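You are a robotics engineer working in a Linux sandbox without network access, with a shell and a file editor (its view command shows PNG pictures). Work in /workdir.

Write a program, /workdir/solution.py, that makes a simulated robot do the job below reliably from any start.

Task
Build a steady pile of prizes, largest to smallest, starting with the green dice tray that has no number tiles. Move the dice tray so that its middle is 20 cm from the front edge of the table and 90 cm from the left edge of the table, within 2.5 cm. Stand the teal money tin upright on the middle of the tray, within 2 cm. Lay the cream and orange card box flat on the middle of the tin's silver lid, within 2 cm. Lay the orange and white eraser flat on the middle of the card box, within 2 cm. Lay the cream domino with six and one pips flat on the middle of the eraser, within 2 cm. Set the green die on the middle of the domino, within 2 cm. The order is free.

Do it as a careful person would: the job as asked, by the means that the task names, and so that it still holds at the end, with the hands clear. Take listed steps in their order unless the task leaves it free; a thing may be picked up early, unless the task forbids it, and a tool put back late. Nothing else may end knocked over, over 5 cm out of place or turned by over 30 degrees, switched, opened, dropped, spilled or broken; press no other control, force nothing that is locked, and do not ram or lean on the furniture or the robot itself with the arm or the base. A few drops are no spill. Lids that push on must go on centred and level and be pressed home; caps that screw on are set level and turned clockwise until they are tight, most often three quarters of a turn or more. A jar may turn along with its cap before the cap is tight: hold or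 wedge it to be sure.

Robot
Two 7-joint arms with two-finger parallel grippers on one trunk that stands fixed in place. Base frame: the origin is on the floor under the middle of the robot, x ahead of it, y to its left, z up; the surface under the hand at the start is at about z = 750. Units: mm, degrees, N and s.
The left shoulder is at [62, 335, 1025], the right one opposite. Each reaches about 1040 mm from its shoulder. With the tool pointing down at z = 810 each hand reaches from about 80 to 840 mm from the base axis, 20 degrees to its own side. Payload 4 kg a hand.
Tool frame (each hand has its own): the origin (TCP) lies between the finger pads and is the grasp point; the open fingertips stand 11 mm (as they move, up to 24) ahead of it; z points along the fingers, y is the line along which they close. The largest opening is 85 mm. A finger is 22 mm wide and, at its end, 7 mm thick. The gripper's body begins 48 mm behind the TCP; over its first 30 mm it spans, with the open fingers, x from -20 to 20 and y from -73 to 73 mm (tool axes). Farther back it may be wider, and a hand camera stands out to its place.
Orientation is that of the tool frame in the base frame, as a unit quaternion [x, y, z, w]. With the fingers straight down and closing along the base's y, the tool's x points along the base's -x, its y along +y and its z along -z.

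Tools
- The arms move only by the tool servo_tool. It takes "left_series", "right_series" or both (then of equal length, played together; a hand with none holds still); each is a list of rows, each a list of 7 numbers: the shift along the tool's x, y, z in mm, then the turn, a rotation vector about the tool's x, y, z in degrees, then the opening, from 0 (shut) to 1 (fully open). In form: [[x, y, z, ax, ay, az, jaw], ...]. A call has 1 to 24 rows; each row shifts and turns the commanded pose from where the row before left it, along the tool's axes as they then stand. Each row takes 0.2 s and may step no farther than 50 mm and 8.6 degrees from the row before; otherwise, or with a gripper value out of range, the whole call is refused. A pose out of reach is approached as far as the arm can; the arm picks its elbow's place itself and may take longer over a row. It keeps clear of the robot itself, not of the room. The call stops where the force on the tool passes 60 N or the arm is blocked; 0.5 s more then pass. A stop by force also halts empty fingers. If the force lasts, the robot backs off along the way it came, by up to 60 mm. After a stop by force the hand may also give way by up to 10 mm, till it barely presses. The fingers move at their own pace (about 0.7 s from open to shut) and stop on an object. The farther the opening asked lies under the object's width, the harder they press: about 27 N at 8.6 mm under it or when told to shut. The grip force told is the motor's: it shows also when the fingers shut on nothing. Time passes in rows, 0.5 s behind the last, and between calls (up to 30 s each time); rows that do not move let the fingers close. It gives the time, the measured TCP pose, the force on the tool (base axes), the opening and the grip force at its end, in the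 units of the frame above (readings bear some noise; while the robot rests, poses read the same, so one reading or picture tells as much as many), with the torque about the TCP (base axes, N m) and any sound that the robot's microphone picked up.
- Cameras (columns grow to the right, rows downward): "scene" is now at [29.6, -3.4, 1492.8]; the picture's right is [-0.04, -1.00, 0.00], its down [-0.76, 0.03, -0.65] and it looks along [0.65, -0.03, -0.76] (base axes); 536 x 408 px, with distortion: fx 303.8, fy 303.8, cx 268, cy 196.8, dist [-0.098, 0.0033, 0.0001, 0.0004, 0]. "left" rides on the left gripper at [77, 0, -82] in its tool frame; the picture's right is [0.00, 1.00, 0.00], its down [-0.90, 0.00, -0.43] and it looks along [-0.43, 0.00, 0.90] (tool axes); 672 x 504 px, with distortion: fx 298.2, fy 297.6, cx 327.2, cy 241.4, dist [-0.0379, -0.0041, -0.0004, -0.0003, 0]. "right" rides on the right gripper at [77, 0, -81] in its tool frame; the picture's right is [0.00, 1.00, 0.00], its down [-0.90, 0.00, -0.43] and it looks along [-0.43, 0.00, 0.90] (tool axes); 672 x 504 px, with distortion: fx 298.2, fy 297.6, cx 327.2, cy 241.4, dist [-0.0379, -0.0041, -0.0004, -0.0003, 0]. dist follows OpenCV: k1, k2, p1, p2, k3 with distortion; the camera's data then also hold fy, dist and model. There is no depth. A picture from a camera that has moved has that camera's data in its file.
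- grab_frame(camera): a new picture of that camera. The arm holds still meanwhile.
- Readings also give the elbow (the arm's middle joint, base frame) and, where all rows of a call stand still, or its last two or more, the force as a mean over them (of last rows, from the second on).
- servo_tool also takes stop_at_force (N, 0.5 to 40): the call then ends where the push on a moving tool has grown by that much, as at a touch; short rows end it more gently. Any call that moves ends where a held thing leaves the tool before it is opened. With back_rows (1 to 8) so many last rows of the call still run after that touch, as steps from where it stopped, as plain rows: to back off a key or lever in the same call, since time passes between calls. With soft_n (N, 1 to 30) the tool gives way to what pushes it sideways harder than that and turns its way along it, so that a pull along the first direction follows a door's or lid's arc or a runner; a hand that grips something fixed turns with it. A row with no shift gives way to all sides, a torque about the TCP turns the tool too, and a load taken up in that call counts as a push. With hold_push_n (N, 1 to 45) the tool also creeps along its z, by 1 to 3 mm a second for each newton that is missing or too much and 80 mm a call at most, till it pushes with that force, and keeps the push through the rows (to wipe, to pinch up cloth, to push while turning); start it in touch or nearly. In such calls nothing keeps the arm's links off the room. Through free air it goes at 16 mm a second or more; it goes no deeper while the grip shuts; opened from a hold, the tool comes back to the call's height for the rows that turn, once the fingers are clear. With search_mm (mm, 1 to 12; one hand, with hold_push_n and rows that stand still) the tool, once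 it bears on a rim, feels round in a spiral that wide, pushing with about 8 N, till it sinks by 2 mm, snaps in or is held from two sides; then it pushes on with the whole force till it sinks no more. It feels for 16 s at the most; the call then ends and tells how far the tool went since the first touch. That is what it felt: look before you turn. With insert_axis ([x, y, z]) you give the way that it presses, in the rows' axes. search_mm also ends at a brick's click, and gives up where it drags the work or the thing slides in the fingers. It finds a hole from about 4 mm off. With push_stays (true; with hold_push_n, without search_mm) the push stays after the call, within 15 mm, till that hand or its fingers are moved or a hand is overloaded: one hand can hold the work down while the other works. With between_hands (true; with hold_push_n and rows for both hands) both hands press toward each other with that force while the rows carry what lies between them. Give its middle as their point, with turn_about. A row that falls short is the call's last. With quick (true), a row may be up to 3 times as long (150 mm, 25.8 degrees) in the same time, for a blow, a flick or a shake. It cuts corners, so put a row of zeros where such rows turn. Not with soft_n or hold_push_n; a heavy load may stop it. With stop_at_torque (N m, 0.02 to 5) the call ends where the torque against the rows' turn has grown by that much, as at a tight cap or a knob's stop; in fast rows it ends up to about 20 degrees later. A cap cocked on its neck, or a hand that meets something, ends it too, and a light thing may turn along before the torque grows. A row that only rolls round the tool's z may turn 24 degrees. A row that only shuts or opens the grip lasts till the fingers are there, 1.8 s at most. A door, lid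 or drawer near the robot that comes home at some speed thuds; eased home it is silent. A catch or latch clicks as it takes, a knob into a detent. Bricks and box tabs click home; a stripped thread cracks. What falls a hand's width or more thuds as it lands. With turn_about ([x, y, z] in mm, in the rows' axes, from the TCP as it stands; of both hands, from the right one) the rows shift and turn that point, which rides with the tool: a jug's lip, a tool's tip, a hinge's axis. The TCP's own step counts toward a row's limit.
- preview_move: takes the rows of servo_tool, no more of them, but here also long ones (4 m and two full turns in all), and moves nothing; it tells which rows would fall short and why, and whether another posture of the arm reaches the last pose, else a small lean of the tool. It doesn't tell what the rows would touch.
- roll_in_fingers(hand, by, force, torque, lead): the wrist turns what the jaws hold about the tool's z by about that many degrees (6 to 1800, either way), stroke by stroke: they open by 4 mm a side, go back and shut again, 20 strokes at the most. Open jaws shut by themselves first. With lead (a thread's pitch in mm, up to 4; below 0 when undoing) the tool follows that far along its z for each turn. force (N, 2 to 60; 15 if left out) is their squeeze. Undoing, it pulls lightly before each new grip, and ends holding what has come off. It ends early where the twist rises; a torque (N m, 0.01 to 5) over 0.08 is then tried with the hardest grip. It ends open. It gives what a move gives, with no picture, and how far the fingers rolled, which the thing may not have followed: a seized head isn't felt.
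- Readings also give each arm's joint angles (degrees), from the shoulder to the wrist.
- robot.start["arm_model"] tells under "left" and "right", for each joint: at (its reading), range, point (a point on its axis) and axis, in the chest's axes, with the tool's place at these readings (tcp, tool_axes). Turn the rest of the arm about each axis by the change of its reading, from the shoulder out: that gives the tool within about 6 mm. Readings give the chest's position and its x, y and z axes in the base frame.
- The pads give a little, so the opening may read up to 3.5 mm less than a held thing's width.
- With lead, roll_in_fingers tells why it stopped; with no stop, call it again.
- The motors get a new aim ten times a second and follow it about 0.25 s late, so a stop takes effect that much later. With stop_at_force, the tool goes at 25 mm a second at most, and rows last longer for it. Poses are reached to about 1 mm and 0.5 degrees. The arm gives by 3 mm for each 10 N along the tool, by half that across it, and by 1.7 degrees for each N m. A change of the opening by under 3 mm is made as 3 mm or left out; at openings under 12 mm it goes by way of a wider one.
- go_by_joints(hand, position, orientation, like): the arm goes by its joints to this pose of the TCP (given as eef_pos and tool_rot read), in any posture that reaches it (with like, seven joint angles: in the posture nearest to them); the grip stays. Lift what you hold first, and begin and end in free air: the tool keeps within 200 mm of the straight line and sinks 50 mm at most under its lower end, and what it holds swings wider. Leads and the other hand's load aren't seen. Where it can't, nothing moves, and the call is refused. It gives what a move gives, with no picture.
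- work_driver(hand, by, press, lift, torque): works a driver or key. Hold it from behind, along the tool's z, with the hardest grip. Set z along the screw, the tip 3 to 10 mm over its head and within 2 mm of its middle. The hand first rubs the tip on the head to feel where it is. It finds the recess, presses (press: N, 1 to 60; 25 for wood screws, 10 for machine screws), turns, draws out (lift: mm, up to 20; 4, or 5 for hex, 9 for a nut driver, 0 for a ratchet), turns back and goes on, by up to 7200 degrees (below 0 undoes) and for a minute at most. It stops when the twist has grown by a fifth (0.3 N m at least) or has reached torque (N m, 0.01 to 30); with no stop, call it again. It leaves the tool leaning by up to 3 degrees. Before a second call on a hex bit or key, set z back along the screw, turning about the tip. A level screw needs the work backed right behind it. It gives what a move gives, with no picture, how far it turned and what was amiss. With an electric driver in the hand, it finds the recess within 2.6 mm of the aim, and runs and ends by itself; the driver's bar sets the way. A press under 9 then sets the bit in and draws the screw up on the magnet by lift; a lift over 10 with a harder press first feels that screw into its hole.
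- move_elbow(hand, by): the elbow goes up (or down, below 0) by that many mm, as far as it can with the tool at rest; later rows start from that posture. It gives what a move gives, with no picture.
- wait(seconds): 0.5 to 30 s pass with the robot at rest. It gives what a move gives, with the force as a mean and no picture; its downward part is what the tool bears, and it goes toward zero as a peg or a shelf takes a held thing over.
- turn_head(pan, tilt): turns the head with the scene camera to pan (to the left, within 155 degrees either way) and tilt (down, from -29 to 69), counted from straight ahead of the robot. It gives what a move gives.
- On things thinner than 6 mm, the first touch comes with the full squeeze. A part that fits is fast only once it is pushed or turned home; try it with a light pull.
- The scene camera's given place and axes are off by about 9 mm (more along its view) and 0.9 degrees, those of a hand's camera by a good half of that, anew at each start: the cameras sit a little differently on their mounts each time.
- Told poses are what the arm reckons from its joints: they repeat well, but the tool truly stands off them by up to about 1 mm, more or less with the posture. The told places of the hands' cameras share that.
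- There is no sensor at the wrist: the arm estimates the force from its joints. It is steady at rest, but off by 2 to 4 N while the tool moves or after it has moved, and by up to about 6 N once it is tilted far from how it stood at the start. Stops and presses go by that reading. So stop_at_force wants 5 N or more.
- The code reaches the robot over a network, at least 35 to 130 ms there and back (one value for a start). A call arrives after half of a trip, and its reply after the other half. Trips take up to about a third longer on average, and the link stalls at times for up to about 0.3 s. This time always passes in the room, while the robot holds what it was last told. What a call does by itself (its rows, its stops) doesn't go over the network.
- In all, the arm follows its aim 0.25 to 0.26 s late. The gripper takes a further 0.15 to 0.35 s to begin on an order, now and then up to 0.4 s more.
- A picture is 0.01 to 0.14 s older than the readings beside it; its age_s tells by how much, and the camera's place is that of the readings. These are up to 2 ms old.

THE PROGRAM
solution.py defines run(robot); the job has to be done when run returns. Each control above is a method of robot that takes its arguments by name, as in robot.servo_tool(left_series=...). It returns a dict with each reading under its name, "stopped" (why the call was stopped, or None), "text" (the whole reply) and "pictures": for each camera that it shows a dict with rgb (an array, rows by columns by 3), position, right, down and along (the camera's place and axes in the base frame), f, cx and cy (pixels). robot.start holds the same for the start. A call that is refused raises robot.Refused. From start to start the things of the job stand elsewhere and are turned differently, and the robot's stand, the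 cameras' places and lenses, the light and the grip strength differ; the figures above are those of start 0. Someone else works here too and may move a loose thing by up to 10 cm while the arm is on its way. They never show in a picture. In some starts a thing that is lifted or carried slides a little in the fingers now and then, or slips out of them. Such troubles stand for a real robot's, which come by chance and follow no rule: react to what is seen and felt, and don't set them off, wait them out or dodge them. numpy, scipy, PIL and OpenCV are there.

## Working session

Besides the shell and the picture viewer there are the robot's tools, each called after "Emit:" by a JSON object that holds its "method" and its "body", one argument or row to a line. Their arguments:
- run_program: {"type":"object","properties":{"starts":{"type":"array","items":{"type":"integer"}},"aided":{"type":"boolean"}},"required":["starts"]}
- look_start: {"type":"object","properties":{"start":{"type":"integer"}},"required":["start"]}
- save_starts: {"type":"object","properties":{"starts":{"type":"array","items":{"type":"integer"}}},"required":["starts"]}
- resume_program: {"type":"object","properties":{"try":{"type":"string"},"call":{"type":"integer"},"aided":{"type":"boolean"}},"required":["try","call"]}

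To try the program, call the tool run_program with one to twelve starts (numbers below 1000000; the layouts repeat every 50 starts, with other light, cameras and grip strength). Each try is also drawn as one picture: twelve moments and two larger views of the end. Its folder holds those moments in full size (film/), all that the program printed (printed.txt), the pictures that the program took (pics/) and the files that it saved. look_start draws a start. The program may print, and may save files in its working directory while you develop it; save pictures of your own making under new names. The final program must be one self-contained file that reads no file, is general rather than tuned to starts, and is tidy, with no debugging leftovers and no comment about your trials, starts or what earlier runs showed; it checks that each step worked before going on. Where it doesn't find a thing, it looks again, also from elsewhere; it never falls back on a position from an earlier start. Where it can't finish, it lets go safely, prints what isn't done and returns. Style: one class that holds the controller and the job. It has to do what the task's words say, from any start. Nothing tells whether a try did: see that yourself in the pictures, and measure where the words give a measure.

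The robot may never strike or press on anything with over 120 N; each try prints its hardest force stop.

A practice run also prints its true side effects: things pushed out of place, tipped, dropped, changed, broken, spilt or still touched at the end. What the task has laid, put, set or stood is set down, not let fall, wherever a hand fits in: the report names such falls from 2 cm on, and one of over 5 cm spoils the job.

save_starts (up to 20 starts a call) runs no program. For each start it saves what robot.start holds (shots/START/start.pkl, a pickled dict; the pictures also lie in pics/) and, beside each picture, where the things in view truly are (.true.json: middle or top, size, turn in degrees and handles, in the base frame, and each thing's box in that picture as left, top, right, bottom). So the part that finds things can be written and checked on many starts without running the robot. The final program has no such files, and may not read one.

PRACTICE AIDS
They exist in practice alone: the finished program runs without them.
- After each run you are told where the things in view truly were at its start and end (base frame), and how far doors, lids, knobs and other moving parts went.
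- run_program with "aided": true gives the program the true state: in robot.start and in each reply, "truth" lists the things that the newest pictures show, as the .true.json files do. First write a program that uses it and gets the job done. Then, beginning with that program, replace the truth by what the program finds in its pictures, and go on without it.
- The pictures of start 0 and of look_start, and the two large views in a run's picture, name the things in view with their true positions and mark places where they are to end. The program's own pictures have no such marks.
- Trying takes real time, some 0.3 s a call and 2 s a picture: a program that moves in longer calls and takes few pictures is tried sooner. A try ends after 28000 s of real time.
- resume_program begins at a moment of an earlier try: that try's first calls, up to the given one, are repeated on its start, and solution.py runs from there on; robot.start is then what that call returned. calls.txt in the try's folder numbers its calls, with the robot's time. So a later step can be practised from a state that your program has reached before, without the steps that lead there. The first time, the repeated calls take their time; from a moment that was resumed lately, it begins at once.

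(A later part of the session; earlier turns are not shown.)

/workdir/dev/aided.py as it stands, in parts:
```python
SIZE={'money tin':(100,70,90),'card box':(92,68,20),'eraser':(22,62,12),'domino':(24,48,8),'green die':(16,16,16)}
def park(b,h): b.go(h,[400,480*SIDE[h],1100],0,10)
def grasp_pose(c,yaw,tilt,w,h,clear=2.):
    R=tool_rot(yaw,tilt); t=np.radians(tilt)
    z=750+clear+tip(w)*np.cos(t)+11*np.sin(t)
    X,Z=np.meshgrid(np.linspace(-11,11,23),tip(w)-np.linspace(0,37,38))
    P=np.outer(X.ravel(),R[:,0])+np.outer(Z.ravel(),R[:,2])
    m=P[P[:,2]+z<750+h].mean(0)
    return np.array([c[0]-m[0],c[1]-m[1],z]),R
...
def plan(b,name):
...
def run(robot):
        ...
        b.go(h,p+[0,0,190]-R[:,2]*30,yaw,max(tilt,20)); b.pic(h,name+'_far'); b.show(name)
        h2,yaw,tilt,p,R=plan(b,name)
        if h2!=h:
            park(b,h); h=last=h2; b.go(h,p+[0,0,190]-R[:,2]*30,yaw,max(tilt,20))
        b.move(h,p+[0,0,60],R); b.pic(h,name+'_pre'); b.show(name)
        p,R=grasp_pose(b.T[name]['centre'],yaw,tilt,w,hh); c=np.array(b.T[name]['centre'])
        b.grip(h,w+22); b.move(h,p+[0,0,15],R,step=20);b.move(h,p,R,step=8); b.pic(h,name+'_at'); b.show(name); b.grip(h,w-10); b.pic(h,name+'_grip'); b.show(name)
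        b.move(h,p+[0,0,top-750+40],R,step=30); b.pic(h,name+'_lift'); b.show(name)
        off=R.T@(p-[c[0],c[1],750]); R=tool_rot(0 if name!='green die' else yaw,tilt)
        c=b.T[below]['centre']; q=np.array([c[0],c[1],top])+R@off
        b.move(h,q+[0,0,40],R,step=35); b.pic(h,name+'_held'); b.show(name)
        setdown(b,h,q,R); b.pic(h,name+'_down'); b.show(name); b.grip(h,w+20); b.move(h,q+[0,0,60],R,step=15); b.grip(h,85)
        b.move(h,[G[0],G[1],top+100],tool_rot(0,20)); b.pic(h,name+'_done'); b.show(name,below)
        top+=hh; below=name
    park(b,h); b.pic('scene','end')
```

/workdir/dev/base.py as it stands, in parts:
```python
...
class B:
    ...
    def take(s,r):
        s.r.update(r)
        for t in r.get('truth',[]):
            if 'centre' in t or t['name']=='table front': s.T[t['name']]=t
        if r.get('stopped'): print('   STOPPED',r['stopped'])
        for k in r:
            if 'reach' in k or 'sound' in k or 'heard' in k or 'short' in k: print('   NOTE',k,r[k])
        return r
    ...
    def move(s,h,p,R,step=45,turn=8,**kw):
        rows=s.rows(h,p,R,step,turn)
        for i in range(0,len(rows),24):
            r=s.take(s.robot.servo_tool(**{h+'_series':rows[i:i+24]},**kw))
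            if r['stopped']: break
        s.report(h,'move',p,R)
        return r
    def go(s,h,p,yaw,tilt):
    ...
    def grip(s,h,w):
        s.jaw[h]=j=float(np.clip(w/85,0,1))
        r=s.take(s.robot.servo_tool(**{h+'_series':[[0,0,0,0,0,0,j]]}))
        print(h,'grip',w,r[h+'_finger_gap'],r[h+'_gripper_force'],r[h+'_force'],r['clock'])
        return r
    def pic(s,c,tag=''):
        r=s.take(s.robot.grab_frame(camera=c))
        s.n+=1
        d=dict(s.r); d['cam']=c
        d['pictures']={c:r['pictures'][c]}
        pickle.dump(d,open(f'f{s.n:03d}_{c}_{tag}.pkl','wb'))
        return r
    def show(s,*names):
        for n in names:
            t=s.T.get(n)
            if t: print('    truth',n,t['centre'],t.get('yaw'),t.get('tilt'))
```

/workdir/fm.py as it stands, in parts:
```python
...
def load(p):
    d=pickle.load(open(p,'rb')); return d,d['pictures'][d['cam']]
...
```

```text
start 8: the program ran to its end; ended at 224 s after 158 calls; force stops 0; side effects: none; picture: runs/006_start8/film.png
truly, at the start (base frame, mm): dice tray middle [550.0, 421.0, 769.0], turned -90.0 degrees; table front top [515.0, 50.0, 750.0], turned -90.0 degrees; money tin middle [457.0, -179.0, 793.0], turned -90.0 degrees; dice tray top [550.0, 421.0, 756.0], turned -92.0 degrees; card box middle [731.0, -151.0, 760.0], turned -90.0 degrees; money tin lid middle [457.0, -179.0, 835.0], turned -90.0 degrees; eraser middle [817.0, -37.0, 756.0], turned -90.0 degrees; domino middle [819.0, 248.0, 754.0], turned -90.0 degrees; green die middle [916.0, -199.0, 758.0], turned -19.0 degrees; card box tongue middle [681.0, -151.0, 769.0], turned to -7.1 degrees (shut 0.0, open 95.0); card box flap middle [679.0, -151.0, 758.0], turned to 38.8 degrees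 (shut 0.0, open 90.0); card box left tab middle [685.0, -123.0, 760.0], turned to 80.0 degrees (shut 90.0, open 95.0)
truly, at the end (base frame, mm): dice tray middle [567.0, 48.0, 769.0], turned -90.0 degrees; table front top [515.0, 50.0, 750.0], turned -90.0 degrees; money tin middle [569.0, 48.0, 799.0], turned -90.0 degrees; dice tray top [567.0, 48.0, 756.0], turned -92.0 degrees; card box middle [568.0, 47.0, 857.0], turned -90.0 degrees; money tin lid middle [569.0, 48.0, 841.0], turned -90.0 degrees; eraser middle [569.0, 46.0, 872.0], turned -90.0 degrees; domino middle [569.0, 46.0, 882.0], turned -90.0 degrees; green die middle [569.0, 45.0, 894.0], turned -19.0 degrees; dice tower middle [580.0, -610.0, 865.0], turned -90.0 degrees
truly, parts that move: card box tongue turns from 0 (shut) to 95 (open) degrees: -7.1 at the start, -7.1 to -6.2 on the way, -6.2 at the end; card box flap turns from 0 (shut) to 90 (open) degrees: 38.8 at the start, 38.8 to 39.2 on the way, 39.2 at the end; card box left tab turns from 90 (shut) to 95 (open) degrees: 80 at the start, 80 to 80 on the way, 80 at the end; dice cage turns from 0 (shut) to 180 (open) degrees: 0 at the start, 0 to 0 on the way, 0 at the end; card box right tab turns from 90 (shut) to 95 (open) degrees: 80 at the start, 80 to 80 on the way, 80 at the end; paper drawer slides from 0 (shut) to 300 (open) mm: 0 at the start, 0 to 0 on the way, 0 at the end; folded card leaf turns from -50 (shut) to 120 (open) degrees: 0.6 at the start, 0.6 to 0.6 on the way, 0.6 at the end; dice drawer slides from 0 (shut) to 300 (open) mm: 0 at the start, 0 to 0 on the way, 0 at the end
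right', -19.0, 40, array([ 907.47095398, -196.06321394,  777.87475141])) 691.038711830379
left go [ 400  480 1100] err [ 0.2  0.  -0.5] 0.15 q [-52   2 -24  95  -4  74  28] F [1.1, -1.4, 0.7] gap 84.7 t 189.2
right go [ 889.2 -189.8  990.9] err [ 0.2  0.1 -0.3] 0.46 q [ 21  59  13  34  14  56 -41] F [2.1, -2.2, 1.2] gap 84.7 t 193.5
    truth green die [916.0, -199.0, 758.0] -19.0 0
plan green die ('right', -19.0, 40, array([ 907.47095398, -196.06321394,  777.87475141])) 691.038711830379
right move [ 907.5 -196.1  837.9] err [ 0.8 -1.   0.2] 0.5 q [ 21  69  16  42  15  39 -48] F [1.5, -1.0, 2.4] gap 84.7 t 195.4
    truth green die [916.0, -199.0, 758.0] -19.0 0
right grip 38 38.4 0.0 [1.8, -1.2, 1.1] 196.9
right move [ 907.5 -196.1  792.9] err [ 0.5  0.7 -0.4] 0.32 q [ 22  72  16  41  15  36 -49] F [2.2, -1.1, 0.3] gap 38.4 t 198.3
right move [ 907.5 -196.1  777.9] err [-0.4 -0.4  0.1] 0.5 q [ 22  73  18  42  15  34 -51] F [2.0, -1.5, 0.9] gap 38.4 t 199.5
    truth green die [916.0, -199.0, 758.0] -19.0 0
right grip 6 16.0 29.5 [2.1, -1.1, 1.1] 200.9
    truth green die [916.0, -201.0, 758.0] -19.0 0
right move [ 907.5 -196.1  953.9] err [ 0.8 -0.1 -0.6] 0.32 q [ 20  64  14  31  13  54 -41] F [1.2, -1.2, 1.0] gap 16.0 t 203.4
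    truth green die [916.0, -200.0, 933.0] -19.0 1
right move [560.5  48.9 953.9] err [-1.2 -0.4  0.9] 0.52 q [ 72  42  30  81  24  48 -83] F [2.3, 0.0, 0.6] gap 16.0 t 207.9
    truth green die [567.0, 45.0, 934.0] -18.0 1
right move [560.5  48.9 918.9] err [-0.2 -0.7 -0.3] 0.13 q [ 72  45  31  83  23  44 -86] F [2.4, -1.2, 2.1] gap 16.0 t 209.2
   STOPPED stopped in row 10 (right hand): the force on the tool changed by as much as was asked; the commanded pose now lies on the row's line, as far along as the tool got
right touch [560.5  48.9 913.9] err [ 0.2 -0.4  0.9] 0.24 q [ 72  45  31  83  24  44 -86] F [1.8, -1.2, 2.1] gap 16.0 t 211.8
    truth green die [569.0, 45.0, 894.0] -19.0 0
right grip 36 36.0 0.0 [2.9, -1.6, 1.2] 213.1
right move [560.5  48.9 973.9] err [ 0.4 -0.1  0.1] 0.24 q [ 72  41  30  79  23  51 -82] F [2.2, -1.6, -0.1] gap 36.0 t 214.9
right grip 85 85.3 0.1 [1.5, -1.2, 1.8] 216.5
right move [565.  50. 986.] err [-0.2  0.  -0.3] 0.48 q [ 49  36  11  70   8  59 -44] F [1.4, 0.9, 0.4] gap 85.3 t 218.3
    truth green die [569.0, 45.0, 894.0] -19.0 0
    truth domino [569.0, 46.0, 882.0] -90.0 0
right go [ 400 -480 1100] err [-0.4 -0.4  0.1] 0.39 q [-55   2 -28  95  -4  74  28] F [0.5, -0.2, 1.1] gap 85.3 t 224.1
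```

```bash
cd /workdir; echo; for s in 1 2 3 4 5 6 7 8; do echo $s $(grep -E "grip (58|0|52|38) " runs/006_start$s/printed.txt | awk '{print $3,$4,$5,"|"}'); done; awk '/plan card box/{f=1} /plan eraser/{f=0} f' runs/006_start2/printed.txt | cut -c1-60,100-175 | tail -n +5 | head -16;  awk '/plan eraser/{f=1} /plan domino/{f=0} f' runs/006_start3/printed.txt | sed 's/q \[[^]]*\]//' | cut -c1-130 | head -22
```

```text
1 0 8.2 40.7 | 58 76.4 39.1 | 58 62.8 17.5 | 52 62.0 34.7 | 38 48.0 36.9 | 38 38.2 0.0 |
2 0 8.0 29.3 | 58 77.1 26.5 | 58 61.6 19.1 | 52 61.9 24.5 | 38 47.9 24.5 | 38 38.0 0.0 |
3 0 7.9 44.3 | 58 76.1 42.8 | 58 64.1 21.8 | 52 52.8 2.3 | 38 48.0 38.0 | 38 37.9 0.1 |
4 0 8.0 31.8 | 58 77.1 29.3 | 58 63.7 17.5 | 52 62.1 27.0 | 38 48.0 29.0 | 38 38.1 0.1 |
5 0 8.0 39.7 | 58 77.1 37.7 | 58 64.0 23.4 | 52 62.0 35.4 | 38 48.0 33.7 | 38 37.7 0.1 |
6 0 8.0 21.9 | 58 77.1 19.6 | 58 65.4 20.3 | 52 61.9 18.4 | 38 47.9 20.0 | 38 38.0 0.1 |
7 0 8.0 24.5 | 58 77.1 23.3 | 58 65.9 16.7 | 52 61.9 22.3 | 38 48.1 22.2 | 38 37.6 0.1 |
8 0 8.2 29.6 | 58 75.5 28.0 | 58 63.6 19.1 | 52 61.9 26.4 | 38 47.9 26.3 | 38 38.4 0.0 |
right move [ 861.7 -522.   832.2] err [-0.4 -0.5 -0.4] 0.15  1.1, 0.6] gap 85.1 t 105.8
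    truth card box [865.0, -522.0, 760.0] -90.0 0
right grip 90 85.1 0.1 [1.9, 1.1, 0.6] 106.7
right move [ 861.7 -522.   787.2] err [-0.3  0.4 -0.5] 0.23  1.1, 0.4] gap 85.1 t 108.2
right move [ 861.7 -522.   772.2] err [-0.   0.3  1.4] 0.26 , 0.7, 0.3] gap 85.1 t 109.3
    truth card box [865.0, -522.0, 760.0] -90.0 0
   NOTE heard crack
right grip 58 61.6 19.1 [0.3, 1.6, 2.5] 111.3
    truth card box [866.0, -522.0, 760.0] -90.0 0
right move [ 861.7 -522.   908.2] err [-0.4 -1.  -0.8] 0.33  0.9, 1.4] gap 61.9 t 113.3
    truth card box [865.0, -522.0, 893.0] -90.0 1
right move [561.7 -52.  908.2] err [ 0.5  0.6 -2.3] 0.15 q [0, 1.1] gap 61.9 t 118.8
    truth card box [566.0, -51.0, 892.0] -90.0 0
right move [561.7 -52.  873.2] err [-0.9 -0.4 -0.8] 0.35 q [9, 0.1] gap 61.9 t 120.0
   STOPPED stopped in row 6 (right hand): the force on the te commanded pose now lies on the row's line, as far along as the tool got
right touch [561.7 -52.  868.2] err [-0.4  0.2  2.2] 0.35 q .4, 0.9] gap 61.9 t 121.8
plan eraser ('right', 0.0, 20, array([ 848.96374587, -208.        ,  773.23796808])) 701.4737311628068
right go [ 838.7 -208.   991.4] err [-0.1 -0.7 -0.2] 0.04  F [-0.5, 0.2, -0.5] gap 85.2 t 126.0
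    truth eraser [852.0, -208.0, 756.0] -90.0 0
plan eraser ('right', 0.0, 20, array([ 848.96374587, -208.        ,  773.23796808])) 701.4737311628068
right move [ 849.  -208.   833.2] err [-0.1  1.1 -0.4] 0.08  F [-0.3, -0.9, 0.3] gap 85.2 t 127.8
    truth eraser [852.0, -208.0, 756.0] -90.0 0
right grip 84 85.2 0.0 [-0.4, -0.8, 0.4] 128.7
right move [ 849.  -208.   788.2] err [-0.1  0.   0.1] 0.04  F [1.2, -0.3, 0.3] gap 85.2 t 130.2
right move [ 849.  -208.   773.2] err [0.1 0.1 0.6] 0.12  F [0.7, -0.4, 2.1] gap 85.2 t 131.3
    truth eraser [859.0, -141.0, 756.0] -94.0 0
right grip 52 52.8 2.3 [-0.7, 0.5, 9.3] 132.7
    truth eraser [864.0, -154.0, 756.0] -94.0 0
right move [ 849.  -208.   929.2] err [-0.7 -0.7 -8.6] 0.8  F [0.7, -0.5, -0.1] gap 52.3 t 135.0
    truth eraser [863.0, -159.0, 756.0] -94.0 0
right move [562.  -52.  929.2] err [ 0.6  1.3 -0.9] 0.27  F [1.5, 0.3, 0.0] gap 52.3 t 138.4
    truth eraser [863.0, -159.0, 756.0] -94.0 0
right move [562.  -52.  894.2] err [ 0.3 -0.7  0.4] 0.24  F [1.1, -0.3, 0.1] gap 52.3 t 139.6
   STOPPED stopped in row 10 (right hand): the force on the tool changed by as much as was asked; the commanded pose now lies on t
right touch [562.  -52.  889.2] err [-0.1  0.3 -0.2] 0.27  F [-0.2, 0.1, 1.6] gap 52.3 t 142.2
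    truth eraser [863.0, -159.0, 756.0] -94.0 0
right grip 82 82.3 0.1 [0.1, 0.1, 0.3] 143.5
right move [562.  -52.  949.2] err [-0.2 -0.8  0.3] 0.33  F [0.8, -0.7, -0.7] gap 82.3 t 145.4
```

```bash
cd /workdir; cat > dev/quiet.py <<'E'
_log=open('log.txt','w')
_print=print
def print(*a,**k): _print(*a,file=_log,flush=True)
E
cat > dev/exp1.py <<'E'
def run(robot):
    b=B(robot)
    name='card box'; L,w,hh=SIZE[name]
    b.go('right',[700,-300,1050],0,25); b.pic('right')
    h,yaw,tilt,p,R=plan(b,name)
    b.go(h,p+[0,0,100],yaw,tilt); b.move(h,p+[0,0,30],R)
    for g in (68.5,67.5,66.5,65.5,64.5,63):
        b.pic(h,'a'); p,R=grasp_pose(b.T[name]['centre'],yaw,tilt,w,hh); b.move(h,p,R,step=8)
        r=b.grip(h,g); a=(r[h+'_finger_gap'],r[h+'_gripper_force'])
        r=b.move(h,p+[0,0,15],R,step=10); b.take(robot.wait(seconds=2)); b.pic(h,'b')
        _print(g,a,b.r[h+'_finger_gap'],b.r[h+'_gripper_force'],b.T[name]['centre'],b.T[name]['tilt'],r.get('heard'))
        b.move(h,p+[0,0,1],R,step=10); b.grip(h,85)
    b.move(h,p+[0,0,100],R)
E
cat dev/quiet.py dev/base.py dev/aided.py dev/exp1.py > solution.py
cat > slips.py <<'E'
import sys,glob,pickle,numpy as np
from scipy.spatial.transform import Rotation as Rot
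for run in sys.argv[1:]:
    F={}
    for p in sorted(glob.glob(run+'/f*.pkl')):
        d=pickle.load(open(p,'rb')); F.setdefault(p.split('/')[-1][:-4].split('_',2)[2],d)
    out=[]
    for name,a,b in [('dice tray','traylift','trayheld'),('money tin','tinlift','tinheld')]+[(n,n+'_grip',n+'_held') for n in('card box','eraser','domino','green die')]:
        v=[]
        for k in (a,b):
            if k not in F: continue
            d=F[k];h=d['cam']; t=[t for t in d['truth'] if t['name']==name and 'centre' in t]
            if t: v.append((Rot.from_quat(d[h+'_tool_rot']).as_matrix().T@(np.array(t[0]['centre'])-d[h+'_eef_pos']),t[0]['tilt']))
        out.append(f"{name[:6]} {np.round(v[1][0]-v[0][0]).astype(int)} {v[1][1]}" if len(v)==2 else name[:6]+' ?')
    print(run[5:],*out,sep=' | ')
E
python3 slips.py runs/006_start*
```

```text
006_start1 | dice t [ 0 -1  1] 0 | money  [ 0  0 -1] 0 | card b [0 0 0] 0 | eraser [0 0 0] 0 | domino [1 0 1] 0 | green  [-1  0  0] 1
006_start2 | dice t [1 0 1] 0 | money  [ 1 -1  1] 0 | card b [0 0 0] 0 | eraser [0 0 0] 0 | domino [0 1 0] 1 | green  [-1  0  0] 0
006_start3 | dice t [ 0 -1  1] 0 | money  [ 0  1 -1] 0 | card b [1 1 0] 1 | eraser [221 160 235] 0 | domino [0 0 0] 1 | green  [ 0  0 -1] 0
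006_start4 | dice t [1 0 1] 1 | money  [0 0 1] 0 | card b [0 0 0] 1 | eraser [1 0 0] 0 | domino [0 1 0] 1 | green  [ 1 -1  0] 1
006_start5 | dice t [-1 -1  0] 1 | money  [0 1 1] 0 | card b [0 1 0] 1 | eraser [1 0 0] 0 | domino [1 0 0] 0 | green  [ 1 -1  0] 2
006_start6 | dice t [0 0 0] 0 | money  [0 0 1] 1 | card b [ 0 -1 -1] 0 | eraser [ 0 -1  2] 0 | domino [0 0 0] 1 | green  [-1  1  2] 1
006_start7 | dice t [-1 -1  0] 1 | money  [ 0  0 -1] 1 | card b [0 1 0] 1 | eraser [-1 -1  0] 0 | domino [-1  0  0] 1 | green  [-1  0  0] 1
006_start8 | dice t [-1  1  0] 1 | money  [0 0 0] 0 | card b [0 0 0] 1 | eraser [-1  0  0] 0 | domino [0 1 0] 0 | green  [-1 -1  0] 1
```

Emit:
{"method": "run_program", "body": {
  "starts": [2,3,6],
  "aided": true
}}

```text
start 2: the program ran to its end; ended at 64 s after 53 calls; force stops 0; side effects: none; picture: runs/007_start2/film.png
truly, at the start (base frame, mm): dice tray middle [474.0, 417.0, 769.0], turned -90.0 degrees; table front top [515.0, -50.0, 750.0], turned -90.0 degrees; money tin middle [436.0, -249.0, 793.0], turned -90.0 degrees; dice tray top [474.0, 417.0, 756.0], turned -92.0 degrees; card box middle [865.0, -522.0, 760.0], turned -90.0 degrees; money tin lid middle [436.0, -249.0, 835.0], turned -90.0 degrees; eraser middle [968.0, -135.0, 756.0], turned -90.0 degrees; domino middle [927.0, 243.0, 754.0], turned -90.0 degrees; green die middle [772.0, -321.0, 758.0], turned -91.0 degrees
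truly, at the end (base frame, mm): dice tray middle [474.0, 417.0, 769.0], turned -90.0 degrees; table front top [515.0, -50.0, 750.0], turned -90.0 degrees; money tin middle [436.0, -249.0, 793.0], turned -90.0 degrees; dice tray top [474.0, 417.0, 756.0], turned -92.0 degrees; card box middle [864.0, -520.0, 760.0], turned -90.0 degrees; money tin lid middle [436.0, -249.0, 835.0], turned -90.0 degrees; eraser middle [968.0, -135.0, 756.0], turned -90.0 degrees; domino middle [927.0, 243.0, 754.0], turned -90.0 degrees; green die middle [772.0, -321.0, 758.0], turned -91.0 degrees; card box tongue middle [813.0, -521.0, 769.0], turned to -5.8 degrees (shut 0.0, open 95.0); card box left tab middle [818.0, -493.0, 760.0], turned to 80.0 degrees (shut 90.0, open 95.0); card box flap middle [812.0, -521.0, 758.0], turned to 40.3 degrees (shut 0.0, open 90.0); red die middle [948.0, -768.0, 809.0], turned -78.0 degrees; dice cage middle [960.0, -795.0, 901.0], turned to 0.0 degrees (shut 0.0, open 180.0); dice tower middle [580.0, -710.0, 865.0], turned -90.0 degrees; cage stand middle [960.0, -790.0, 832.0], turned -90.0 degrees
truly, parts that move: card box left tab turns from 90 (shut) to 95 (open) degrees: 80 at the start, 80 to 80 on the way, 80 at the end; card box tongue turns from 0 (shut) to 95 (open) degrees: -7.1 at the start, -7.1 to -5.8 on the way, -5.8 at the end; card box flap turns from 0 (shut) to 90 (open) degrees: 38.8 at the start, 38.8 to 40.3 on the way, 40.3 at the end; dice cage turns from 0 (shut) to 180 (open) degrees: 0 at the start, 0 to 0 on the way, 0 at the end; paper drawer slides from 0 (shut) to 300 (open) mm: 0 at the start, 0 to 0 on the way, 0 at the end
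68.5 (69.2, 0.0) 69.2 0.0 [865.0, -522.0, 760.0] 0 None
67.5 (68.4, 0.1) 68.4 0.1 [865.0, -521.0, 760.0] 0 None
66.5 (67.6, 0.3) 67.6 0.4 [865.0, -521.0, 776.0] 0 None
65.5 (67.3, 3.7) 67.3 4.0 [864.0, -520.0, 775.0] 1 None
64.5 (66.9, 6.3) 66.9 5.9 [865.0, -521.0, 774.0] 0 None
63 (66.5, 13.1) 66.5 14.5 [864.0, -520.0, 775.0] 1 None

start 3: the program ran to its end; ended at 64 s after 53 calls; force stops 0; side effects: none; picture: runs/007_start3/film.png
truly, at the start (base frame, mm): dice tray middle [520.0, 284.0, 769.0], turned -90.0 degrees; table front top [515.0, -50.0, 750.0], turned -90.0 degrees; money tin middle [589.0, -352.0, 793.0], turned -90.0 degrees; dice tray top [520.0, 284.0, 756.0], turned -92.0 degrees; card box middle [724.0, -252.0, 760.0], turned -90.0 degrees; money tin lid middle [589.0, -352.0, 835.0], turned -90.0 degrees; eraser middle [852.0, -208.0, 756.0], turned -90.0 degrees; domino middle [946.0, 171.0, 754.0], turned -90.0 degrees; green die middle [895.0, -163.0, 758.0], turned 0.0 degrees; card box tongue middle [673.0, -252.0, 769.0], turned to -7.1 degrees (shut 0.0, open 95.0); card box flap middle [672.0, -252.0, 758.0], turned to 38.8 degrees (shut 0.0, open 90.0); card box left tab middle [678.0, -224.0, 760.0], turned to 80.0 degrees (shut 90.0, open 95.0); folded card leaf middle [851.0, 103.0, 764.0], turned to 0.6 degrees (shut -50.0, open 120.0); black sketch pen middle [859.0, 131.0, 755.0], turned 77.0 degrees; pen cap middle [850.0, 74.0, 756.0], turned 77.0 degrees
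truly, at the end (base frame, mm): dice tray middle [520.0, 284.0, 769.0], turned -90.0 degrees; table front top [515.0, -50.0, 750.0], turned -90.0 degrees; money tin middle [589.0, -352.0, 793.0], turned -90.0 degrees; dice tray top [520.0, 284.0, 756.0], turned -92.0 degrees; card box middle [723.0, -257.0, 760.0], turned -90.0 degrees; money tin lid middle [589.0, -352.0, 835.0], turned -90.0 degrees; eraser middle [852.0, -208.0, 756.0], turned -90.0 degrees; domino middle [946.0, 171.0, 754.0], turned -90.0 degrees; card box tongue middle [672.0, -257.0, 769.0], turned to -5.8 degrees (shut 0.0, open 95.0); card box left tab middle [676.0, -229.0, 760.0], turned to 80.0 degrees (shut 90.0, open 95.0); card box flap middle [670.0, -257.0, 758.0], turned to 40.0 degrees (shut 0.0, open 90.0); blue die middle [862.0, -42.0, 759.0], turned -86.0 degrees; blue die middle [861.0, -23.0, 759.0], turned -83.0 degrees; playing card middle [957.0, -34.0, 771.0], turned -83.0 degrees; pen cap middle [850.0, 74.0, 756.0], turned 77.0 degrees; folded card leaf middle [851.0, 103.0, 764.0], turned to 0.6 degrees (shut -50.0, open 120.0)
truly, parts that move: card box tongue turns from 0 (shut) to 95 (open) degrees: -7.1 at the start, -7.1 to -5.8 on the way, -5.8 at the end; card box flap turns from 0 (shut) to 90 (open) degrees: 38.8 at the start, 38.8 to 40 on the way, 40 at the end; card box left tab turns from 90 (shut) to 95 (open) degrees: 80 at the start, 80 to 80 on the way, 80 at the end; folded card leaf turns from -50 (shut) to 120 (open) degrees: 0.6 at the start, 0.6 to 0.6 on the way, 0.6 at the end
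68.5 (69.1, 0.1) 69.1 0.0 [724.0, -253.0, 760.0] 0 None
67.5 (68.4, 0.0) 68.4 0.1 [724.0, -254.0, 760.0] 0 None
66.5 (67.2, 2.9) 67.2 1.9 [724.0, -254.0, 776.0] 0 None
65.5 (66.7, 3.9) 66.7 3.4 [724.0, -254.0, 774.0] 0 None
64.5 (66.5, 8.0) 66.5 7.8 [723.0, -256.0, 775.0] 0 None
63 (66.5, 11.4) 66.5 11.3 [723.0, -257.0, 773.0] 1 None

start 6: the program ran to its end; ended at 63 s after 53 calls; force stops 0; side effects: none; picture: runs/007_start6/film.png
truly, at the start (base frame, mm): dice tray middle [538.0, 219.0, 769.0], turned -90.0 degrees; table front top [515.0, -50.0, 750.0], turned -90.0 degrees; money tin middle [475.0, -352.0, 793.0], turned -90.0 degrees; dice tray top [538.0, 219.0, 756.0], turned -92.0 degrees; card box middle [700.0, -221.0, 760.0], turned -90.0 degrees; money tin lid middle [475.0, -352.0, 835.0], turned -90.0 degrees; eraser middle [670.0, 134.0, 756.0], turned -90.0 degrees; domino middle [723.0, 265.0, 754.0], turned -90.0 degrees; green die middle [893.0, -377.0, 758.0], turned -67.0 degrees; card box tongue middle [649.0, -221.0, 769.0], turned to -7.1 degrees (shut 0.0, open 95.0); card box flap middle [648.0, -221.0, 758.0], turned to 38.8 degrees (shut 0.0, open 90.0); card box left tab middle [654.0, -193.0, 760.0], turned to 80.0 degrees (shut 90.0, open 95.0); folded card leaf middle [851.0, 103.0, 764.0], turned to 0.6 degrees (shut -50.0, open 120.0); black sketch pen middle [859.0, 131.0, 755.0], turned 77.0 degrees; pen cap middle [850.0, 74.0, 756.0], turned 77.0 degrees
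truly, at the end (base frame, mm): dice tray middle [538.0, 219.0, 769.0], turned -90.0 degrees; table front top [515.0, -50.0, 750.0], turned -90.0 degrees; money tin middle [475.0, -352.0, 793.0], turned -90.0 degrees; dice tray top [538.0, 219.0, 756.0], turned -92.0 degrees; card box middle [699.0, -223.0, 760.0], turned -90.0 degrees; money tin lid middle [475.0, -352.0, 835.0], turned -90.0 degrees; eraser middle [670.0, 134.0, 756.0], turned -90.0 degrees; domino middle [723.0, 265.0, 754.0], turned -90.0 degrees; green die middle [893.0, -377.0, 758.0], turned -67.0 degrees; card box tongue middle [649.0, -224.0, 769.0], turned to -5.9 degrees (shut 0.0, open 95.0); card box left tab middle [653.0, -196.0, 760.0], turned to 80.0 degrees (shut 90.0, open 95.0); card box flap middle [647.0, -224.0, 758.0], turned to 39.7 degrees (shut 0.0, open 90.0); blue die middle [862.0, -42.0, 759.0], turned -86.0 degrees; blue die middle [861.0, -23.0, 759.0], turned -83.0 degrees; playing card middle [957.0, -34.0, 771.0], turned -83.0 degrees; pen cap middle [850.0, 74.0, 756.0], turned 77.0 degrees
truly, parts that move: card box tongue turns from 0 (shut) to 95 (open) degrees: -7.1 at the start, -7.1 to -5.9 on the way, -5.9 at the end; card box flap turns from 0 (shut) to 90 (open) degrees: 38.8 at the start, 38.8 to 39.7 on the way, 39.7 at the end; card box left tab turns from 90 (shut) to 95 (open) degrees: 80 at the start, 80 to 80 on the way, 80 at the end; folded card leaf turns from -50 (shut) to 120 (open) degrees: 0.6 at the start, 0.6 to 0.6 on the way, 0.6 at the end
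68.5 (69.2, 0.0) 69.2 0.1 [700.0, -221.0, 760.0] 0 None
67.5 (68.0, 0.1) 68.0 0.1 [700.0, -221.0, 760.0] 0 None
66.5 (67.6, 0.5) 67.6 0.5 [700.0, -223.0, 774.0] 0 None
65.5 (66.9, 2.6) 67.3 3.2 [700.0, -223.0, 774.0] 0 None
64.5 (66.9, 5.1) 66.9 4.9 [700.0, -223.0, 774.0] 0 None
63 (66.5, 7.7) 66.5 7.6 [700.0, -223.0, 773.0] 0 None
```

```bash
cd /workdir; python3 - <<'E'
s=open('dev/aided.py').read()
old=s[s.index("        h,yaw,tilt,p,R=plan(b,name)\n        if h!=last"):s.index("        off=R.T@")]
new='''        for attempt in range(3):
            h,yaw,tilt,p,R=plan(b,name)
            if h!=last: park(b,last)
            last=h; c0=np.array(b.T[name]['centre']); b.grip(h,85)
            b.go(h,p+[0,0,170]-R[:,2]*30,yaw,max(tilt,20)); b.pic(h,name+'_far'); b.show(name)
            b.move(h,p+[0,0,60],R); b.pic(h,name+'_pre'); b.show(name)
            b.grip(h,w+22); b.move(h,p+[0,0,25],R,step=20); b.pic(h,name+'_near'); b.show(name)
            c=np.array(b.T[name]['centre'])
            if np.linalg.norm(c-c0)<5:
                b.move(h,p,R,step=5,stop_at_force=8); b.pic(h,name+'_at'); b.show(name)
            c=np.array(b.T[name]['centre'])
            if np.linalg.norm(c-c0)<5: break
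            _print('moved',name,c0,c,b.T[name]['yaw']); b.move(h,p+[0,0,120],R)
        b.grip(h,w-(4.5 if name=='card box' else 10)); b.pic(h,name+'_grip'); b.show(name)
        r=b.move(h,p+[0,0,top-750+30],R,step=30); b.pic(h,name+'_lift'); b.show(name)
        if r['stopped']: _print(name,r['stopped']); b.pic('scene','slip'); return
'''
s=s.replace(old,new)
s=s.replace("b.move(h,q+[0,0,40],R,step=35); b.pic(h,name+'_held'); b.show(name)","r=b.move(h,q+[0,0,30],R,step=35); b.pic(h,name+'_held'); b.show(name)\n        if r['stopped']: _print(name,r['stopped']); b.pic('scene','slip'); return")
open('dev/aided.py','w').write(s)
E
cat dev/quiet.py dev/base.py dev/aided.py > solution.py
```

```text
(no output)
```

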